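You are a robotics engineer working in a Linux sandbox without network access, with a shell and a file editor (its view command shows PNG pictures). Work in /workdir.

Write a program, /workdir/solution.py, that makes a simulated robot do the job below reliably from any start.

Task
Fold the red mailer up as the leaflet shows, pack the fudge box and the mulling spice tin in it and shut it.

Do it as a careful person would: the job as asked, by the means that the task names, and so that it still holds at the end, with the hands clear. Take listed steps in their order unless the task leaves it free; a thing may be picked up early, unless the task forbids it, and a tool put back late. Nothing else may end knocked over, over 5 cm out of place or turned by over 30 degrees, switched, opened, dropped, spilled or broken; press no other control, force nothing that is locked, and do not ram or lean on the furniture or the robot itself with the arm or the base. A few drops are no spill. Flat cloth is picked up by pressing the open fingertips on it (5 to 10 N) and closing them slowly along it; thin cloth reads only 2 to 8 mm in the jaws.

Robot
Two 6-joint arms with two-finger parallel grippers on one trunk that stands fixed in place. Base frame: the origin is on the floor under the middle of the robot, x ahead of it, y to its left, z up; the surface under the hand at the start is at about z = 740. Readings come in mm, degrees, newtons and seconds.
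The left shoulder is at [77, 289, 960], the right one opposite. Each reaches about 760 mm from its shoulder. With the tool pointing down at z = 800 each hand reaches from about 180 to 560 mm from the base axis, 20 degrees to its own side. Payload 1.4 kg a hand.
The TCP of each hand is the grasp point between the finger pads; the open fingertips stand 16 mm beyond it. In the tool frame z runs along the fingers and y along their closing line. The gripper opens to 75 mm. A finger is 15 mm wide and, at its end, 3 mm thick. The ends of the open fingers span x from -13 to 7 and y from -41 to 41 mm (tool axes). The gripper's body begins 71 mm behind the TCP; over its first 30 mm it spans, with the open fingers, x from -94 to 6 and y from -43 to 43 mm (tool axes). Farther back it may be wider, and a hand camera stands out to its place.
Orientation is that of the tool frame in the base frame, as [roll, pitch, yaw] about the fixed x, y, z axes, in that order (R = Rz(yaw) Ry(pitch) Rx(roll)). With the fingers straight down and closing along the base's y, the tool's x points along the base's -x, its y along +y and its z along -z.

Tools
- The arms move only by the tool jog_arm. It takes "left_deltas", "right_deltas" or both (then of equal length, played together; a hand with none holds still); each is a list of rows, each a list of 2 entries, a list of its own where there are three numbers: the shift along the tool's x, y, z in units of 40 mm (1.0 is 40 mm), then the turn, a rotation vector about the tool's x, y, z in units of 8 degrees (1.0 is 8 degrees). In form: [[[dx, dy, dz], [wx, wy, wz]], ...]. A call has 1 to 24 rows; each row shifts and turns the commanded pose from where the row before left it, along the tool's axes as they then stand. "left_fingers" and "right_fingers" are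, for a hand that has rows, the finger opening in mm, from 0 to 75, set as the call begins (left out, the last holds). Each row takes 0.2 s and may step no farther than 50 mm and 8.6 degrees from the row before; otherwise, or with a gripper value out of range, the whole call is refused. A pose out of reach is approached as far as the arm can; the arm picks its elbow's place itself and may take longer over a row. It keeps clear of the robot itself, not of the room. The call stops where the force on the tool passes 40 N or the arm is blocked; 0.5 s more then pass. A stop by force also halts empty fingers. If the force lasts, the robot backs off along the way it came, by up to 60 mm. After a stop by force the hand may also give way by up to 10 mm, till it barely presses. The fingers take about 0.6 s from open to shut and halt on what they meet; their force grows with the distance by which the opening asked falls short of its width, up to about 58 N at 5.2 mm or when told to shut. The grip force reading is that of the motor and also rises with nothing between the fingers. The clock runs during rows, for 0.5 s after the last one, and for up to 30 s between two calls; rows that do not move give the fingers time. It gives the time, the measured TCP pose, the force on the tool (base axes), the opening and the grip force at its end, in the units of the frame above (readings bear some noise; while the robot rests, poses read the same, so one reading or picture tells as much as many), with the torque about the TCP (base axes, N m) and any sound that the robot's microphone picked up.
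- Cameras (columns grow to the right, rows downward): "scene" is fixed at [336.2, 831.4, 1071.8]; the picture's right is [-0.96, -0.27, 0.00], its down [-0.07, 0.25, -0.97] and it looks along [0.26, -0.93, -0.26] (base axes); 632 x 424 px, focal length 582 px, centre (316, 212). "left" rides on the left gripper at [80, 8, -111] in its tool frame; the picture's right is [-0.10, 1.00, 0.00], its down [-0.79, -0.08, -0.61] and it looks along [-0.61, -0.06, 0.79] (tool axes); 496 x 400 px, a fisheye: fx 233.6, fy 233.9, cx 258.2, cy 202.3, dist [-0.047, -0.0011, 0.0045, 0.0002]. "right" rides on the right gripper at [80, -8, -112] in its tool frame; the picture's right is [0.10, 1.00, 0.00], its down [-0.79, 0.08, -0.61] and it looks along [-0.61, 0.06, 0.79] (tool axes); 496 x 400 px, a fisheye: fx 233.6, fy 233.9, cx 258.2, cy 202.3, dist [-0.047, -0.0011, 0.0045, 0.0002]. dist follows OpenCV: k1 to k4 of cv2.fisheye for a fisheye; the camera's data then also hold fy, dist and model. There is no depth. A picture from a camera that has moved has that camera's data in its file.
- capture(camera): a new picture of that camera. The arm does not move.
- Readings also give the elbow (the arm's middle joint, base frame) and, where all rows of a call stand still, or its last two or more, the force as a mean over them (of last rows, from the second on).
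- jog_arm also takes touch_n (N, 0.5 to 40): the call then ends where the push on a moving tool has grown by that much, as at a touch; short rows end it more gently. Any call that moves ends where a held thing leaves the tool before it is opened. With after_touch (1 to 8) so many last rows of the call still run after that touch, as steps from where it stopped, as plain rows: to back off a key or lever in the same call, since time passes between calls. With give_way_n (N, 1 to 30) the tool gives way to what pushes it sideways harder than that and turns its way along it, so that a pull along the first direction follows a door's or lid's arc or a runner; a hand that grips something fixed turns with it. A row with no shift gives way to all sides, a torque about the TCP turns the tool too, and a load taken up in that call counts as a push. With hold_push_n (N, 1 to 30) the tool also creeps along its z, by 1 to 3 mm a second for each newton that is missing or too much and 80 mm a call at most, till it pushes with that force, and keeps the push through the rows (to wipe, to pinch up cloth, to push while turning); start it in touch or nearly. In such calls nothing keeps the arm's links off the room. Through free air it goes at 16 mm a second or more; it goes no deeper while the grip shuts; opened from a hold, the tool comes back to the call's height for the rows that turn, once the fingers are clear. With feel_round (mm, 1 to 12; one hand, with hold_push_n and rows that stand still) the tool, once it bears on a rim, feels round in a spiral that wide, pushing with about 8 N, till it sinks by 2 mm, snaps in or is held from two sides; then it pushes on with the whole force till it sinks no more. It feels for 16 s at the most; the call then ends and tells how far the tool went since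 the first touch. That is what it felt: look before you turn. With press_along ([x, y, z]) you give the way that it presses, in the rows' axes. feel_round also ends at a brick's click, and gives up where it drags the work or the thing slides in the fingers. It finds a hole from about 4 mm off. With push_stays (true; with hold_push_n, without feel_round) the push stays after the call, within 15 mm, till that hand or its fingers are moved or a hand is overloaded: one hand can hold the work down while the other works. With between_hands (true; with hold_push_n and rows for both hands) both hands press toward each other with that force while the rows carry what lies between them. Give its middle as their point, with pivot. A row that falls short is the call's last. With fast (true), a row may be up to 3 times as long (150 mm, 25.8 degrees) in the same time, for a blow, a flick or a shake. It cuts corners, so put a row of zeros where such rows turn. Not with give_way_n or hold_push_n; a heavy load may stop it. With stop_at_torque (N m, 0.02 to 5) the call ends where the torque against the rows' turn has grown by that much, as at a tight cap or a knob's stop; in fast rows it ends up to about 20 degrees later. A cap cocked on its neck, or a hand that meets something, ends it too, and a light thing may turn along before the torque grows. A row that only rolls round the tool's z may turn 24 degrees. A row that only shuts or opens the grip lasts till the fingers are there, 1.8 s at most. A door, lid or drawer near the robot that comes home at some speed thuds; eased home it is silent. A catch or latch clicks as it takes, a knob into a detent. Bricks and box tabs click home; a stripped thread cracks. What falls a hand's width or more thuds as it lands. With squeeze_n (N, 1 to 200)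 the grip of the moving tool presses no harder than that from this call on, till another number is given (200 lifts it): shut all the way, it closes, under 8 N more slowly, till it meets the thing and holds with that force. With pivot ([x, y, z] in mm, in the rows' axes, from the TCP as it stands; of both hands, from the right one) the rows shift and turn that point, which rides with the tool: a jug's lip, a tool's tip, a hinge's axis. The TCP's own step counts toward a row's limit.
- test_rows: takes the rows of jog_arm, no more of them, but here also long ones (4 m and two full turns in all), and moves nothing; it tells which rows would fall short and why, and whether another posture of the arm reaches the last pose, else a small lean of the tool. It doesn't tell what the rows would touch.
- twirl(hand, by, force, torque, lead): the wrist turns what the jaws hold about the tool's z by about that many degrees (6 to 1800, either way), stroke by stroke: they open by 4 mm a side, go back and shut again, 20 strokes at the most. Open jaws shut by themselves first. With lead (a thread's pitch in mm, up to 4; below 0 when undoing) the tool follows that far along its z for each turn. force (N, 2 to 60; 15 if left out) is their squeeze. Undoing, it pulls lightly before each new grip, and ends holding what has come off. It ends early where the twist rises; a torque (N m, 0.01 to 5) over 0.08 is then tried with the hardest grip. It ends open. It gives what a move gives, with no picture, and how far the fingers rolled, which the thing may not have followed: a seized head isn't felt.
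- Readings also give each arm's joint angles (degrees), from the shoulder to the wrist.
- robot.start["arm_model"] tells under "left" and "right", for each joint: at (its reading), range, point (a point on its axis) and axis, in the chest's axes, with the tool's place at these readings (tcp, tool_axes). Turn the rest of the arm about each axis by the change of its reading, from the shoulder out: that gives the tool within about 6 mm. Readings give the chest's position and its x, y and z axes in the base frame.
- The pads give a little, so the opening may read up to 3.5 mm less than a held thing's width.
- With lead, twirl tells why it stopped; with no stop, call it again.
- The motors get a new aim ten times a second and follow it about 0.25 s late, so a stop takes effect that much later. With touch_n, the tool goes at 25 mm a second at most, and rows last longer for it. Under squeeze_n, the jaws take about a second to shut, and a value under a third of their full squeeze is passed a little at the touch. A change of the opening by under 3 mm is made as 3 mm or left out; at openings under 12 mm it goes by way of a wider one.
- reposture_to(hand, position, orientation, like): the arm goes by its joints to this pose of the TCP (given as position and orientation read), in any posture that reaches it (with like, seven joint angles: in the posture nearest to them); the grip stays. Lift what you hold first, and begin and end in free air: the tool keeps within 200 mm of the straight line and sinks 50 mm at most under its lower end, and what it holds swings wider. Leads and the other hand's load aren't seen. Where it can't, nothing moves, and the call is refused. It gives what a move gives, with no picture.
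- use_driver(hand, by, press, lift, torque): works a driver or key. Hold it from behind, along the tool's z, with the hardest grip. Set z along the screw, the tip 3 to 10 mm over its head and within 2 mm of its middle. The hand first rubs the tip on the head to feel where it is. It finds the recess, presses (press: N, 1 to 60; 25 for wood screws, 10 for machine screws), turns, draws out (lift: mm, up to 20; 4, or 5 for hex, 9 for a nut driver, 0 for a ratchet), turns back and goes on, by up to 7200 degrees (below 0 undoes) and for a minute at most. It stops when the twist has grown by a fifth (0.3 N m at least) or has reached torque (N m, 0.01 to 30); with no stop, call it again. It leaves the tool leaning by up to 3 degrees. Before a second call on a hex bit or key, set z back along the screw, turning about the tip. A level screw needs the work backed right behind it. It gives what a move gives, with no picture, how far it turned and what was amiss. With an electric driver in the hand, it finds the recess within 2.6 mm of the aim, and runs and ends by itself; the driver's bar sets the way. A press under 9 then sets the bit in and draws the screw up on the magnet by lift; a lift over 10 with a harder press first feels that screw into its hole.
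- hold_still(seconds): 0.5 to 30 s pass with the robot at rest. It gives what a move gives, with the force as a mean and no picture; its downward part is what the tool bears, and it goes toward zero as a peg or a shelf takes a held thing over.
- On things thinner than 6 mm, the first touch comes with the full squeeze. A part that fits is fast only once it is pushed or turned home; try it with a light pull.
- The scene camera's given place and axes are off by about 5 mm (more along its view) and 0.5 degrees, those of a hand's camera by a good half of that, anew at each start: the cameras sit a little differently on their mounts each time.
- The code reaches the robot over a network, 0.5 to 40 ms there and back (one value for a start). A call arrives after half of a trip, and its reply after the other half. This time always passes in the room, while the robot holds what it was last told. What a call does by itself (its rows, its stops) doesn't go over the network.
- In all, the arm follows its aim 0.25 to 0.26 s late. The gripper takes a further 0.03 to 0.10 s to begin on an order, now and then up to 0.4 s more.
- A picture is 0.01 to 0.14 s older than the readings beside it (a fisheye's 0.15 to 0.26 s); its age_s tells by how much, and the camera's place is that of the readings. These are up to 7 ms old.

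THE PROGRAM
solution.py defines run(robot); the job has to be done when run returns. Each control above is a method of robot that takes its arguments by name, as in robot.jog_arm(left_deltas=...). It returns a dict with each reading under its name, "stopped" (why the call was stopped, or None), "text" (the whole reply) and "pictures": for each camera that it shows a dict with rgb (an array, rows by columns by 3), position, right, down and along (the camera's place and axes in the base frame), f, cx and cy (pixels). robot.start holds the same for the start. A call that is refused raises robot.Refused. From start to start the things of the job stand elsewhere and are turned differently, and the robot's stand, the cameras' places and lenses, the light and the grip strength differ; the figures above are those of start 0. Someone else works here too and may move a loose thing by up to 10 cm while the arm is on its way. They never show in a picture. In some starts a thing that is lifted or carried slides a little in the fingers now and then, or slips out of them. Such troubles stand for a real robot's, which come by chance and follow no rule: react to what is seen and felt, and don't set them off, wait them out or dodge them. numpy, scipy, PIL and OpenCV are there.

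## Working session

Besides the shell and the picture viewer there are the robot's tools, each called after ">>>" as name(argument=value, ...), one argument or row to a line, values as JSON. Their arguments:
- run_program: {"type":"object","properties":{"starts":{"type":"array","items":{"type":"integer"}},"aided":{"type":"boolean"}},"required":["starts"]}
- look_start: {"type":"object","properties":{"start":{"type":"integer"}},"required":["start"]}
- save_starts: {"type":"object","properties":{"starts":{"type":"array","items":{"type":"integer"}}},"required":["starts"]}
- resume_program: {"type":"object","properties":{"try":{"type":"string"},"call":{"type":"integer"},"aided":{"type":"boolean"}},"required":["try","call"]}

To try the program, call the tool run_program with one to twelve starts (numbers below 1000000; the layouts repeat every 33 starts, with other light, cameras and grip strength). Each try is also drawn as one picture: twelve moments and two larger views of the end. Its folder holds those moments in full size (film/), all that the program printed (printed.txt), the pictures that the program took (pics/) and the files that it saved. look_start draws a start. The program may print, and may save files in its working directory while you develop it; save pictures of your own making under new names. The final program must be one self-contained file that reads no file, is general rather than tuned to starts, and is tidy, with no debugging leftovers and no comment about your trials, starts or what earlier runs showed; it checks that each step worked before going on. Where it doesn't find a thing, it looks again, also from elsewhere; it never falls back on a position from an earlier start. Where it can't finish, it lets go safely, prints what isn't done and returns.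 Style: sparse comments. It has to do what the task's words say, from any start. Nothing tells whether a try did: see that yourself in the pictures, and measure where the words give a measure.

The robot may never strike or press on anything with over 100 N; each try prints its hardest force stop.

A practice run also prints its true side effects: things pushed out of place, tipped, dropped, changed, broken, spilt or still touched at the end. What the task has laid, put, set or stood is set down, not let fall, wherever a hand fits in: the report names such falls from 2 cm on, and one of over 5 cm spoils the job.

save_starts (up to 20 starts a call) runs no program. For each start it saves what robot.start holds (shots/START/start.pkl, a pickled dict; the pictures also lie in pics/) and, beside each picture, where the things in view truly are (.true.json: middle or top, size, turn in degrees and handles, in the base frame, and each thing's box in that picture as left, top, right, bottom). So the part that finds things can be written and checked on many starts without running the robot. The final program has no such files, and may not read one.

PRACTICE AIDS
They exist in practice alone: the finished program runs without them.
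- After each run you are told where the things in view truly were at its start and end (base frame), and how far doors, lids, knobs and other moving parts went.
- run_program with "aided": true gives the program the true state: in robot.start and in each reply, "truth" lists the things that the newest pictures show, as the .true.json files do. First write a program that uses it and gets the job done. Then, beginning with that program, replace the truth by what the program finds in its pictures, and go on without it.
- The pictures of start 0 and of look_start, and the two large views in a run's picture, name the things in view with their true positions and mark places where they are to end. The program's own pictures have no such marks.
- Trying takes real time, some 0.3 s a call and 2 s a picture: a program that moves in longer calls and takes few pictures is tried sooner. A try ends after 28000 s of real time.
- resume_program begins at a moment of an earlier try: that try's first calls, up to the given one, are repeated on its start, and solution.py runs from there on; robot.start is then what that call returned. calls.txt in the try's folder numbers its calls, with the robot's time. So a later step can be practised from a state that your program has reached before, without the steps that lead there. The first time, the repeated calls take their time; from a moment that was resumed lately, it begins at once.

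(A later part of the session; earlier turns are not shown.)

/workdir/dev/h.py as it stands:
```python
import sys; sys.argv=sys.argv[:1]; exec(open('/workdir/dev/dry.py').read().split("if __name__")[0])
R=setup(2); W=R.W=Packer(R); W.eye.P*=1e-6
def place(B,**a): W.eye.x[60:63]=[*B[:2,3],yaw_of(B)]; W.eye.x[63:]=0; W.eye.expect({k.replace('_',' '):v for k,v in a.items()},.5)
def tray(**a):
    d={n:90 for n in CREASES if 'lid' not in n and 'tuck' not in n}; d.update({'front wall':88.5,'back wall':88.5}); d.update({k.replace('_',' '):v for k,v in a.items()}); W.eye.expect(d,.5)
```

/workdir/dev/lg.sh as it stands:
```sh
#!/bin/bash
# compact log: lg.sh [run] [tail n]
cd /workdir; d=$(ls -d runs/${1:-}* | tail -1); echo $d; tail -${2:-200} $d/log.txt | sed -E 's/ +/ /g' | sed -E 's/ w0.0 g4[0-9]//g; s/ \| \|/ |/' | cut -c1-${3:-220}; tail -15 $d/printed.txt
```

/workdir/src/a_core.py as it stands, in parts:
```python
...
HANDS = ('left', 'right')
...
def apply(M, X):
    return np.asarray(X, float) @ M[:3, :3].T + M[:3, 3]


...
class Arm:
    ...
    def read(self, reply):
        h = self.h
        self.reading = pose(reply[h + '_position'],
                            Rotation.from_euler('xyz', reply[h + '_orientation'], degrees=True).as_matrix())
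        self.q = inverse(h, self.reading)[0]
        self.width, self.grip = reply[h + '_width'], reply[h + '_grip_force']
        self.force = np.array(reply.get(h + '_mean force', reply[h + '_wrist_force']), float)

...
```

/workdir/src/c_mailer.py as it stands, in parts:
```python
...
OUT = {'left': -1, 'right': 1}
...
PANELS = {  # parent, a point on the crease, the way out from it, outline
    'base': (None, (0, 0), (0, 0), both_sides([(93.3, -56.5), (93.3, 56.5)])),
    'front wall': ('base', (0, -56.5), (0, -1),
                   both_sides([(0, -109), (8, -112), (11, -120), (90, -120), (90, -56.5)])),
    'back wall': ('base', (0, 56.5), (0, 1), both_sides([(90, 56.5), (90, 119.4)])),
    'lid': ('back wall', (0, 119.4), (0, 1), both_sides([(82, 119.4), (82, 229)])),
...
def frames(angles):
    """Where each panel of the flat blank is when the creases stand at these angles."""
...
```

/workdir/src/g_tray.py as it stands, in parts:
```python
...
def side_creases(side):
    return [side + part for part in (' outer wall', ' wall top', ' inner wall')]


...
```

```bash
cd /workdir; dev/lg.sh "" 300 170 | grep -vE "^\[[0-9]+\] (s[0-9]|z[0-9])"
```

```text
runs/073_start2
[243] w36.0 tab58.3,7.1 l:[-79 14 10] e[-2 -4 -1] f[0 0 -4] w37.3 | B=89 F=91 lbe=90? lfe=90 li=56 lo=89 lt=98 L=-14 rbe=89 rfe=90 | [0.1 1.8 -0.7]
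[244] w22.0 tab71.2,3.5 l:[-85 15 12] e[-1 -3 1] f[0 0 -3] w23.5 g12 | li=81 lt=85 | [0.2 1.7 -0.8]
[245] w9.3 tab85.4,3.1 l:[-92 15 13] e[-1 -3 2] f[0 0 -3] w10.3 g7 | li=109 lt=69 | [0.6 1.8 -1.0] tilt1
[246] w9.3 tab85.4,3.1 l:[-89 16 13] e[1 -2 2] f[0 0 -14] w10.3 g7 | [0.6 1.8 -1.0] tilt1
[247] w13.0 tab85.5,3.1 l:[-88 16 13] e[1 -2 2] f[0 0 -16] w13.2 | [0.4 2.2 -1.1]
[248] w8.8 tab85.5,3.1 l:[-91 15 13] e[-1 -3 2] f[0 0 -3] w10.0 g9 | [0.4 2.2 -1.1]
[249] w8.8 tab85.6,3.1 l:[-88 16 13] e[2 -2 2] f[0 0 -18] w10.0 g8 | [0.4 2.2 -1.1]
[250] w13.0 tab85.6,3.1 l:[-88 16 13] e[1 -2 2] f[0 0 -20] w13.2 | [0.4 2.2 -1.1]
[251] w8.2 tab87.0,3.0 l:[-92 16 13] e[-2 -2 2] f[0 0 -3] w8.9 g25 | [0.4 2.2 -1.1]
[252] w8.2 tab87.0,2.8 l:[-91 14 11] e[-1 -4 0] f[0 0 -22] w8.9 g25 | lt=72 | [0.4 2.3 -1.0]
 ! 253 ['heard: click, click']
[253] w13.0 tab85.9,0.7 l:[-88 15 11] e[0 -3 0] f[0 0 -22] w12.7 | li=89 lt=90 | [0.4 2.3 -1.0]
[254] open l:[-85 17 13] e[5 -1 2] f[0 0 -12] w23.5 | [0.4 2.3 -1.0]
click True
[257] look l ok 256/7/284 s5 d[-3.3 3.4 3.2 0.3 0.6 0.0] | [1.8 0.1 -0.3]
CHECKPOINT fold_left_side 073_start2 257 t=439 cpu=1 {'jog': (14, 87), 'cap': (1, 1)} [423 -2 -89] B=89 F=91 lbe=90? lfe=90? li=89 lo=90 lt=91 L=-14 rbe=89 rfe=90
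[263] look l ok 285/4/309 s5 d[-2.7 0.5 0.2 0.0 0.0 0.0] | [-0.4 -0.3 0.0]
[269] took l:[-92 -2 28] e[-2 -2 -2] w8.9 g29 | [0.1 -0.3 -0.1]
[272] look r ok 248/7/295 s3 d[-1.3 1.7 1.3 0.4 0.1 -0.2] | [0.0 -0.3 0.3]
[273] tipped l:[-95 -3 30] e[-1 -2 0] f[0 0 -4] w8.9 g29 r:[260 -10 27] e[2 2 0] | [-3.6 -0.7 0.4] tilt7
[277] look r ok 183/21/263 s5 d[-1.3 1.1 0.8 0.3 0.2 -0.1] | [-0.5 -1.2 0.7] tilt1
CHECKPOINT right_curled 073_start2 286 t=481 cpu=2 {'jog': (40, 168), 'cap': (4, 3)} [424 0 -89] B=89 F=91 lbe=90? lfe=90 li=89? lo=90 lt=92 L=-14 rbe=90 rfe=90 ri=46 ro=
[287] w36.0 tab58.5,6.1 r:[77 15 10] e[0 -3 -1] f[0 0 -4] w36.5 | ri=55 | [-1.5 -0.4 0.8]
 ! 288 ['stopped in row 4 (right hand): the held thing left the tool; the commanded '] [0 1 1] [-1 -2 1]
[291] w22.0 tab74.0,3.4 r:[84 15 11] e[0 -3 0] f[0 0 -3] w20.8 g13 | ri=90 rt=79 | [-2.4 -0.1 0.9]
 ! 292 ['heard: click, click', 'stopped in row 4 (right hand): the held thing left the tool; the commanded '] [1 -1 -0] [-0 0 1]
[295] w9.3 tab87.0,1.7 r:[90 16 11] e[0 -2 0] f[0 0 -3] w9.5 g4 | ri=98 rt=82 | [-3.2 0.0 0.9]
[296] open r:[88 16 12] e[-2 -2 1] f[0 0 -12] w24.3 | ri=96 | [-3.3 0.0 0.9]
[299] look r ok 266/3/291 s3 d[2.2 2.1 1.0 0.1 -0.3 0.0] rt=90~2(83) ri=90~2(96) | [-3.3 -1.6 0.6]
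CHECKPOINT fold_right_side 073_start2 302 t=504 cpu=3 {'jog': (51, 220), 'cap': (5, 4), 'rep': (4, 10)} [425 0 -89] B=89 F=91 lbe=90? lfe=90 li=89 lo=90 lt=90 L=-14 rbe=9
```

```bash
cd /workdir; cat > /tmp/t.py <<'E'
exec(open('/workdir/dev/h.py').read())
for f in ['072_start2/L256','072_start2/L262','072_start2/L268','072_start2/L293','072_start2/L444','073_start2/L257','073_start2/L299']:
    d=pickle.load(open(f'runs/{f}.pkl','rb')); t={n:v['now'] for n,v in d['truth'].items() if n in PANELS}
    for side in HANDS:
        F=frames(t); p=apply(F[side+' inner wall'],[[OUT[side]*226.9,0,1.5],[OUT[side]*163.1,0,1.5]])
        print(f,side,[round(t[n],1) for n in side_creases(side)+[side+' front ear',side+' back ear','front wall','back wall']],np.round(p[:,[0,2]].ravel(),2).tolist())
E
python /tmp/t.py
```

```text
072_start2/L256 left [89.9, 69.5, 108.7, 89.5, 89.5, 91.0, 89.1] [-84.93, 3.13, -87.04, 66.89]
072_start2/L256 right [0.7, 0.9, 0.9, 89.5, 88.8, 91.0, 89.1] [226.83, 5.24, 163.09, 2.46]
072_start2/L262 left [89.8, 69.5, 108.7, 89.5, 89.5, 90.5, 89.1] [-84.93, 3.14, -87.16, 66.9]
072_start2/L262 right [0.7, 0.9, 0.9, 89.5, 88.8, 90.5, 89.1] [226.83, 5.24, 163.09, 2.46]
072_start2/L268 left [89.8, 74.8, 105.4, 89.5, 89.5, 83.0, 88.6] [-86.96, 2.51, -86.96, 66.31]
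072_start2/L268 right [0.1, 0.8, 0.9, 89.4, 88.7, 83.0, 88.6] [226.87, 3.72, 163.1, 1.72]
072_start2/L293 left [90.0, 75.2, 105.1, 89.6, 89.6, 87.2, 87.8] [-87.06, 2.44, -86.73, 66.24]
072_start2/L293 right [89.5, 89.9, 89.4, 89.5, 89.5, 87.2, 87.8] [85.71, 0.78, 87.05, 64.57]
072_start2/L444 left [89.7, 77.9, 101.3, 89.5, 89.5, 91.2, 91.2] [-85.76, 2.17, -86.99, 65.96]
072_start2/L444 right [89.6, 89.9, 89.5, 89.5, 89.5, 91.2, 91.2] [85.83, 0.77, 86.94, 64.56]
073_start2/L257 left [89.6, 90.6, 88.8, 89.5, 89.9, 91.0, 89.2] [-85.83, 0.68, -86.94, 64.47]
073_start2/L257 right [0.7, 0.9, 0.9, 89.5, 88.8, 91.0, 89.2] [226.83, 5.24, 163.09, 2.46]
073_start2/L299 left [90.3, 91.5, 89.0, 89.8, 89.9, 90.7, 89.2] [-87.06, 0.49, -86.17, 64.29]
073_start2/L299 right [89.6, 83.0, 96.3, 89.5, 89.5, 90.7, 89.2] [85.77, 1.59, 87.0, 65.37]
```

```bash
cd /workdir && wc -l src/*.py dev/*.py && ls | head -50
```

```text
   437 src/a_core.py
    67 src/b_shapes.py
   102 src/c_mailer.py
   378 src/d_sight.py
   173 src/e_motion.py
   241 src/f_items.py
   383 src/g_tray.py
   204 src/h_lid.py
    10 dev/draw.py
    75 dev/dry.py
    88 dev/dv.py
    11 dev/e1.py
     9 dev/e10.py
     8 dev/e11.py
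     6 dev/e12.py
    11 dev/e13.py
    11 dev/e14.py
    13 dev/e15.py
     8 dev/e16.py
    11 dev/e17.py
    14 dev/e18.py
    12 dev/e19.py
    21 dev/e2.py
    16 dev/e20.py
    11 dev/e21.py
     9 dev/e22.py
     4 dev/e23.py
     9 dev/e24.py
     9 dev/e25.py
     7 dev/e26.py
     8 dev/e27.py
     5 dev/e28.py
    25 dev/e29.py
    26 dev/e3.py
     8 dev/e30.py
     3 dev/e31.py
    16 dev/e4.py
    10 dev/e40.py
    10 dev/e41.py
    11 dev/e42.py
    22 dev/e5.py
    19 dev/e6.py
     9 dev/e7.py
    35 dev/e8.py
     4 dev/e9.py
    30 dev/ex.py
    75 dev/flat.py
     5 dev/h.py
   126 dev/lib.py
   107 dev/lid.py
    10 dev/mont.py
    17 dev/o1.py
   429 dev/old_a_core.py
    56 dev/old_c_mailer.py
    53 dev/old_dv.py
   210 dev/old_f_skills.py
    62 dev/opt.py
    15 dev/p1.py
    17 dev/p10.py
    10 dev/p11.py
    14 dev/p12.py
    18 dev/p13.py
    17 dev/p14.py
    14 dev/p2.py
     9 dev/p3.py
    23 dev/p4.py
    19 dev/p5.py
    19 dev/p6.py
    27 dev/p7.py
     9 dev/p8.py
    15 dev/p9.py
    49 dev/pl.py
     8 dev/r.py
    64 dev/sides.py
     9 dev/t1.py
    15 dev/t10.py
    14 dev/t11.py
    27 dev/t2.py
    21 dev/t20.py
    24 dev/t21.py
    13 dev/t22.py
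    24 dev/t23.py
    26 dev/t3.py
    11 dev/t30.py
     4 dev/t31.py
    21 dev/t4.py
    40 dev/t5.py
    14 dev/t6.py
    20 dev/t7.py
    16 dev/t8.py
    10 dev/t9.py
    18 dev/v.py
    44 dev/vis.py
    35 dev/walls.py
  4502 total
dev
pics
runs
shots
solution.py
src
start0
```

```bash
cd /workdir && cat src/a_core.py
```

```text
import re
from contextlib import suppress
from itertools import product

import cv2
import numpy as np
from scipy.ndimage import map_coordinates
from scipy.optimize import least_squares
from scipy.spatial import ConvexHull
from scipy.spatial.transform import Rotation

HANDS = ('left', 'right')
SIDE = {'left': 1, 'right': -1}
OTHER = {'left': 'right', 'right': 'left'}
TABLE = 740.0
inv = np.linalg.inv
norm = np.linalg.norm


class Trouble(Exception):
    pass


# ---------------------------------------------------------------- geometry

def unit(v):
    v = np.asarray(v, float)
    return v / norm(v)


def pose(p=(0, 0, 0), R=None):
    M = np.eye(4)
    M[:3, 3] = p
    if R is not None:
        M[:3, :3] = R
    return M


def rot(axis, deg):
    c, s = np.cos(np.radians(deg)), np.sin(np.radians(deg))
    if axis == 'x':
        return np.array([[1, 0, 0], [0, c, -s], [0, s, c]])
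    if axis == 'y':
        return np.array([[c, 0, s], [0, 1, 0], [-s, 0, c]])
    return np.array([[c, -s, 0], [s, c, 0], [0, 0, 1]])


def turn(v):
    return cv2.Rodrigues(np.radians(np.asarray(v, float)))[0]


def turn_of(R):
    return np.degrees(Rotation.from_matrix(R).as_rotvec())


def nudge(v):
    return pose(v[:3], turn(v[3:6]))


def gap(A, B):
    return np.r_[A[:3, :3].T @ (B[:3, 3] - A[:3, 3]), turn_of(A[:3, :3].T @ B[:3, :3])]


def blend(A, B, t):
    return A @ nudge(gap(A, B) * t)


def apply(M, X):
    return np.asarray(X, float) @ M[:3, :3].T + M[:3, 3]


def planar(x, y, yaw):
    return pose([x, y, TABLE], rot('z', yaw))


def yaw_of(M):
    return np.degrees(np.arctan2(M[1, 0], M[0, 0]))


def wrap(a, period=360):
    return (a + period / 2) % period - period / 2


DOWN = np.diag([-1., 1., -1.])
TIP = (0, 0, 16)


def lean(azimuth, tilt, roll=0):
    """Fingers tilted from straight down toward the azimuth."""
    return rot('z', azimuth) @ rot('y', -tilt) @ DOWN @ rot('z', roll)


def facing(camera, azimuth=0, tilt=0):
    """The camera's side toward one azimuth, then the fingers tilted toward the other."""
    return lean(azimuth, tilt, azimuth + 180 - camera)


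def put(p, R, point=TIP):
    """Tool pose that has the tool's point at p."""
    return pose(np.asarray(p, float) - R @ np.asarray(point, float), R)


# ---------------------------------------------------------------- kinematics

LOW = np.array([-148, -88, 2, -88, 2, -118.])
HIGH = np.array([173, 118, 175, 88, 178, 118.])
STIFFNESS = np.array([80, 80, 80, 10, 10, 10.])
UPPER, FORE, WRIST, HAND = 264.0, 252.2, 74.0, np.array([44, 0, 166.6])


def links(h, q):
    """Points and axes of the six joints, and the TCP pose."""
    s = SIDE[h]
    R = rot('z', -s * q[0])
    a, b, c = np.radians([q[1], q[1] + q[2] - 13.76, q[1] + q[2] + q[3]])
    steps = np.array([[0, 0, 0], [20, 0, 0], [UPPER * np.sin(a), 0, UPPER * np.cos(a)],
                      [FORE * np.sin(b), 0, FORE * np.cos(b)], [WRIST * np.sin(c), 0, WRIST * np.cos(c)], [0, 0, 0]])
    points = np.array([60, 300 * s, 960.]) + np.cumsum(steps, 0) @ R.T
    P = R @ rot('y', np.degrees(c))
    H = P @ rot('x', -s * (q[4] - 90)) @ rot('z', -s * q[5])
    axes = np.array([[0, 0, -s], R[:, 1], R[:, 1], R[:, 1], -s * P[:, 0], -s * H[:, 2]])
    return points, axes, pose(points[5] + H @ HAND, H)


def forward(h, q):
    return links(h, q)[2]


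def inverse(h, P):
    """Joint angles for a TCP pose, and how far they are from their limits."""
    s = SIDE[h]
    R = P[:3, :3]
    w = P[:3, 3] - R @ HAND - [60, 300 * s, 960.]
    yaw = np.degrees(np.arctan2(w[1], w[0]))
    z = R[:, 2] @ rot('z', yaw)
    pitch = np.degrees(np.arctan2(z[0], z[2])) % 360
    side = np.degrees(np.arcsin(np.clip(-z[1], -1, 1)))
    roll = yaw_of((rot('z', yaw) @ rot('y', pitch) @ rot('x', side)).T @ R)
    out = np.hypot(w[0], w[1]) - 20 - WRIST * np.sin(np.radians(pitch))
    up = w[2] - WRIST * np.cos(np.radians(pitch))
    far = np.hypot(out, up)
    bend = np.arccos(np.clip((far ** 2 - UPPER ** 2 - FORE ** 2) / (2 * UPPER * FORE), -1, 1))
    q1 = np.degrees(np.arctan2(out, up) - np.arctan2(FORE * np.sin(bend), UPPER + FORE * np.cos(bend)))
    q2 = np.degrees(bend) + 13.76
    q = np.array([-s * yaw, q1, q2, pitch - q1 - q2, 90 - s * side, -s * roll])
    return q, min((q - LOW).min(), (HIGH - q).min(), (UPPER + FORE - far) / 2)


def torques(h, q, force, point=TIP):
    points, axes, P = links(h, q)
    return (np.cross(apply(P, point) - points, force) * axes).sum(1) / 1000


def weight_torques(h, q):
    points, axes, P = links(h, q)
    masses = ((1.2, points[1:3].mean(0), 2), (1.0, points[2:4].mean(0), 3), (1.3, apply(P, [-44, 0, -130]), 6))
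    tau = np.zeros(6)
    for m, c, n in masses:
        d = c - points[:n]
        tau[:n] += 0.00981 * m * (d[:, 0] * axes[:n, 1] - d[:, 1] * axes[:n, 0])
    return tau


# ---------------------------------------------------------------- cameras

def camera_pose(pic):
    U, _, V = np.linalg.svd(np.column_stack([pic['right'], pic['down'], pic['along']]))
    return pose(pic['position'], U @ V)


def distort(t, k):
    return 1 + t * t * (k[0] + t * t * (k[1] + t * t * (k[2] + t * t * k[3])))


def project(pic, C, X):
    Y = (np.asarray(X, float) - C[:3, 3]) @ C[:3, :3]
    if 'dist' in pic:
        r = np.hypot(Y[..., 0], Y[..., 1]) + 1e-9
        t = np.minimum(np.arctan2(r, Y[..., 2]), 1.6)
        k = t * distort(t, pic['dist']) / r
    else:
        k = 1 / np.maximum(Y[..., 2], 1e-3)
    return np.stack([pic['cx'] + pic['f'] * k * Y[..., 0], pic['cy'] + pic.get('fy', pic['f']) * k * Y[..., 1]], -1)


def rays(pic, C, uv):
    uv = np.asarray(uv, float)
    x, y = (uv[..., 0] - pic['cx']) / pic['f'], (uv[..., 1] - pic['cy']) / pic.get('fy', pic['f'])
    d = np.hypot(x, y) + 1e-9
    t = np.arctan(d)
    if 'dist' in pic:
        for _ in range(8):
            t = d / distort(t, pic['dist'])
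    return np.stack([np.sin(t) * x / d, np.sin(t) * y / d, np.cos(t)], -1) @ C[:3, :3].T


def on_plane(pic, C, uv, z):
    v = rays(pic, C, uv)
    return C[:3, 3] + v * ((z - C[2, 3]) / v[..., 2])[..., None]


def sample(img, uv):
    return map_coordinates(img, [uv[..., 1], uv[..., 0]], order=1, mode='constant', cval=0)


def fingertip_pixel(pic, guess):
    x0, y0 = int(guess[0]) - 20, int(guess[1]) - 20
    w = cv2.resize(pic['rgb'][y0:y0 + 50, x0:x0 + 40, 0].astype(np.float32), None, fx=4, fy=4,
                   interpolation=cv2.INTER_CUBIC)
    labels = cv2.connectedComponents((w < np.percentile(w[150:], 15) + 35).astype(np.uint8))[1]
    ys, xs = np.nonzero(labels == np.bincount(labels[-8:].ravel(), minlength=2)[1:].argmax() + 1)
    if not len(ys) or ys.min() < 25 or ys.min() > 150:
        return None
    y, x = ys.min(), xs[ys <= ys.min() + 1].mean()
    column = w[:, int(x)]
    light, dark = np.median(column[y - 24:y - 10]), np.median(column[y + 4:y + 14])
    y += 6
    while y > 0 and column[y] < (light + dark) / 2:
        y -= 1
    return np.array([x0 + (x + .5) / 4 - .5, y0 + (y + 1) / 4 - .5]) if light - dark > 45 else None


# ---------------------------------------------------------------- arms

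# Joint offsets, camera on its mount, shoulder mount, give of the joints under load, backlash.
CAL_MEAN = np.r_[np.zeros(12), 3, 0, 0, 0, -.9, 0, .15, .06, .02, .3, .5, .3, .08, 0, 0, .15, .08, .1]
CAL_SPREAD = np.r_[1, 1.2, 1.2, 2.5, 2.5, 2.5, .4, .4, .8, .35, .35, .35, 10, 6, 3, .4, .7, .4,
                   .02, .03, .03, .15, .2, .02, .01, .01, .01, .08, .08, .01]


class Arm:
    """Relates the motors' readings to where the hand truly is."""

    def __init__(self, h, start):
        self.h = h
        self.cal = CAL_MEAN.copy()
        self.read(start)
        self.aim = self.reading.copy()
        self.goal = self.pose()
        self.lens = start['pictures'][h]
        self.mount = inv(self.reading) @ camera_pose(self.lens)
        self.given_mount = self.mount.copy()
        self.tips, self.white = [], None
        self.drag = np.array([[.27, .85, .55, .5, .5, .45]] * 2)
        self.load = np.zeros(6)
        self.push = (np.zeros(3), TIP)

    def read(self, reply):
        h = self.h
        self.reading = pose(reply[h + '_position'],
                            Rotation.from_euler('xyz', reply[h + '_orientation'], degrees=True).as_matrix())
        self.q = inverse(h, self.reading)[0]
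        self.width, self.grip = reply[h + '_width'], reply[h + '_grip_force']
        self.force = np.array(reply.get(h + '_mean force', reply[h + '_wrist_force']), float)

    def pose(self, q=None, cal=None, load=0):
        q = self.q if q is None else q
        c = self.cal if cal is None else cal
        tau = weight_torques(self.h, q) - load
        P = forward(self.h, q + c[:6] + c[18:24] * tau + c[24:30] * np.tanh(tau / .1))
        shoulder = np.array([60, 300 * SIDE[self.h], 920.])
        return pose(shoulder + c[12:15], turn(c[15:18])) @ pose(-shoulder) @ P

    def now(self):
        return self.pose(load=self.load)

    def miss(self, point=TIP):
        return apply(self.goal, point) - apply(self.now(), point)

    def softness(self, point=TIP):
        """Millimetres that the point gives for each newton."""
        J = np.array([torques(self.h, self.q, d, point) for d in np.eye(3)])
        return 1000 * (J / STIFFNESS) @ J.T

    def camera(self, q=None, cal=None, load=None):
        c = self.cal if cal is None else cal
        return self.pose(q, c, self.load if load is None else load) @ self.mount @ nudge(c[6:12])

    def solve(self, P, load=0):
        Q = P
        for _ in range(3):
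            q, margin = inverse(self.h, Q)
            Q = forward(self.h, q) @ inv(self.pose(q, load=load)) @ P
        return inverse(self.h, Q)

    def sight_tips(self, pic):
        """The open fingertips in the picture fix the camera's place on its mount."""
        X = np.array([[5.2, s * (self.width / 2 + 1.8), 16] for s in (-1, 1)])
        seen = [fingertip_pixel(pic, u) for u in project(pic, self.given_mount, X)]
        if self.width < 70 or any(u is None for u in seen):
            return
        fit = least_squares(lambda v: np.r_[(project(pic, pose(v) @ self.given_mount, X) - seen).ravel(), v / 8],
                            np.zeros(3))
        if fit.cost < 2:
            self.tips.append(fit.x)
            self.mount = pose(np.median(self.tips, 0)) @ self.given_mount


class Hands:
    """Moves both arms along true poses, making up for the joints' friction and softness."""

    def __init__(self, robot):
        self.robot = robot
        self.arm = {h: Arm(h, robot.start) for h in HANDS}
        self.reply = robot.start
        self.clicks, self.carrying = 0, False

    def take(self, reply):
        self.reply = reply
        self.clicks += reply['text'].count('click')
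        for arm in self.arm.values():
            arm.read(reply)
        return reply

    def picture(self, name):
        return self.robot.capture(camera=name)['pictures'][name]

    def move(self, left=None, right=None, force=None, fingers=None, step=30, spin=7, wait=1, **options):
        """left, right: a pose or a list of them. force: {hand: (force or one per pose, tool point)} to exert."""
        ways = {h: list(w) if isinstance(w, list) else [w] for h, w in zip(HANDS, (left, right)) if w is not None}
        force = force or {}
        for h in force:
            ways.setdefault(h, [self.arm[h].goal])
        count = max(map(len, ways.values()))
        ways = {h: [self.arm[h].goal] + w + w[-1:] * (count - len(w)) for h, w in ways.items()}
        poses, marks = {h: [] for h in ways}, []
        for i in range(count):
            gaps = [gap(w[i], w[i + 1]) for w in ways.values()]
            n = max(1, int(np.ceil(max(max(norm(g[:3]) / step, norm(g[3:]) / spin) for g in gaps) - 1e-6)))
            marks += [i - 1 + (j + 1) / n for j in range(n)]
            for h, w in ways.items():
                poses[h] += [blend(w[i], w[i + 1], (j + 1) / n) for j in range(n)]
        aims, heading = {}, {}
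        for h in poses:
            pushes, point = force.get(h, (np.zeros(3), TIP))
            pushes = np.atleast_2d(pushes)
            pushes = np.column_stack([np.interp(marks, range(len(pushes)), f) for f in pushes.T])
            aims[h], heading[h] = self.aims_for(h, poses[h], pushes, point)
        if not self.send(aims, wait, fingers or {}, options):
            return False
        for h in poses:
            arm = self.arm[h]
            arm.goal = poses[h][-1]
            if not arm.load.any():
                lag = (inverse(h, arm.aim)[0] - arm.q) * heading[h]
                for j in np.nonzero(heading[h] * (lag < 2.5))[0]:
                    k = int(heading[h][j] > 0)
                    arm.drag[k, j] += .6 * (np.clip(lag[j], .1, 1.6) - arm.drag[k, j])
        return True

    def grip(self, h, opening, wait=4, **options):
        """Sets the fingers while the arm keeps its aim."""
        return self.send({h: [self.arm[h].aim]}, wait, {h: opening}, options)

    def aims_for(self, h, poses, pushes, point):
        arm = self.arm[h]
        q_at, aims, heading = arm.q.copy(), [], np.zeros(6)
        for P, push in zip(poses, pushes):
            q, margin = arm.solve(P)
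            load = torques(h, q, push, point)
            if load.any():
                q, margin = arm.solve(P, load)
            if margin < -3:
                raise Trouble('a pose is out of the %s arm\'s reach' % h)
            moving = np.abs(q - q_at) > .08
            heading = np.sign(q - q_at) * moving
            q_at = np.where(moving, q, q_at)
            q = q + heading * np.where(heading > 0, arm.drag[1], arm.drag[0]) + np.degrees(load / STIFFNESS)
            q = np.clip(q, LOW + .5, HIGH - .5)
            q[2] = max(q[2], 17)
            aims.append(forward(h, q))
        arm.load, arm.push = load, (push, point)
        return aims, heading

    def send(self, aims, wait, fingers, options):
        for h, opening in fingers.items():
            options[h + '_fingers'] = float(np.clip(opening, 0, 75))
            aims.setdefault(h, [self.arm[h].aim] * len(next(iter(aims.values()))))
        rows = {h: [] for h in aims}
        last = {h: self.arm[h].aim for h in aims}
        for i in range(len(next(iter(aims.values())))):
            gaps = [gap(last[h], aims[h][i]) for h in aims]
            n = int(np.ceil(max(max(norm(g[:3]) / 48, norm(g[3:]) / 8.4, 1e-6) for g in gaps)))
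            for h in aims:
                rows[h] += [blend(last[h], aims[h][i], (j + 1) / n) for j in range(n)]
                last[h] = aims[h][i]
        rows = {h: r + r[-1:] * wait for h, r in rows.items()}
        count = len(next(iter(rows.values())))
        for first in range(0, count, 24):
            for h in rows:
                arm, deltas = self.arm[h], []
                for P in rows[h][first:first + 24]:
                    g = gap(arm.aim, P)
                    deltas.append([(g[:3] / 40).tolist(), (g[3:] / 8).tolist()])
                    arm.aim = P
                options[h + '_deltas'] = deltas
            reply = self.take(self.robot.jog_arm(**options))
            if slip := not self.carrying and re.search(r'stopped in row (\d+).*left the tool', reply['text']):
                rest = {h: rows.get(h, [arm.aim] * count)[first + int(slip[1]) - 1:] for h, arm in self.arm.items()}
                for h in HANDS:
                    self.anchor(h)
                return self.send(rest, 0, {}, options)
            short = [h for h in rows if h + ' hand out of reach' in reply['text']]
            if reply['stopped'] or short:
                for h in HANDS if reply['stopped'] else short:
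                    arm = self.arm[h]
                    self.anchor(h)
                    arm.load, arm.push = np.zeros(6), (np.zeros(3), TIP)
                    arm.goal = arm.now()
                return False
        return True

    def anchor(self, h):
        """After a call that was cut short the aim is set anew to where the arm stands."""
        self.arm[h].aim = self.arm[h].reading.copy()
        with suppress(self.robot.Refused):
            self.take(self.robot.reposture_to(hand=h, position=self.reply[h + '_position'],
                                              orientation=self.reply[h + '_orientation']))

    def settle(self, *hands, within=1.0, point=TIP):
        """Repeats the last goal till the fingertips are there."""
        for _ in range(4):
            off = [h for h in hands if norm(self.arm[h].miss(point)) > within]
            if not off or not self.move(**{h: self.arm[h].goal for h in off}, wait=0):
                break

    def insist(self, h, along, point=TIP, within=1.0, most=14, tries=4):
        """Pushes harder or less along these directions till the fingertip is at its goal."""
        arm, along = self.arm[h], np.atleast_2d(along)
        for _ in range(tries):
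            miss = along @ arm.miss(point)
            if norm(miss) < within:
                return True
            push = arm.push[0] + np.linalg.solve(along @ arm.softness(point) @ along.T, miss) @ along
            if not self.move(force={h: (push * min(1, most / norm(push)), point)}):
                return False
        return norm(along @ arm.miss(point)) < 2 * within
```

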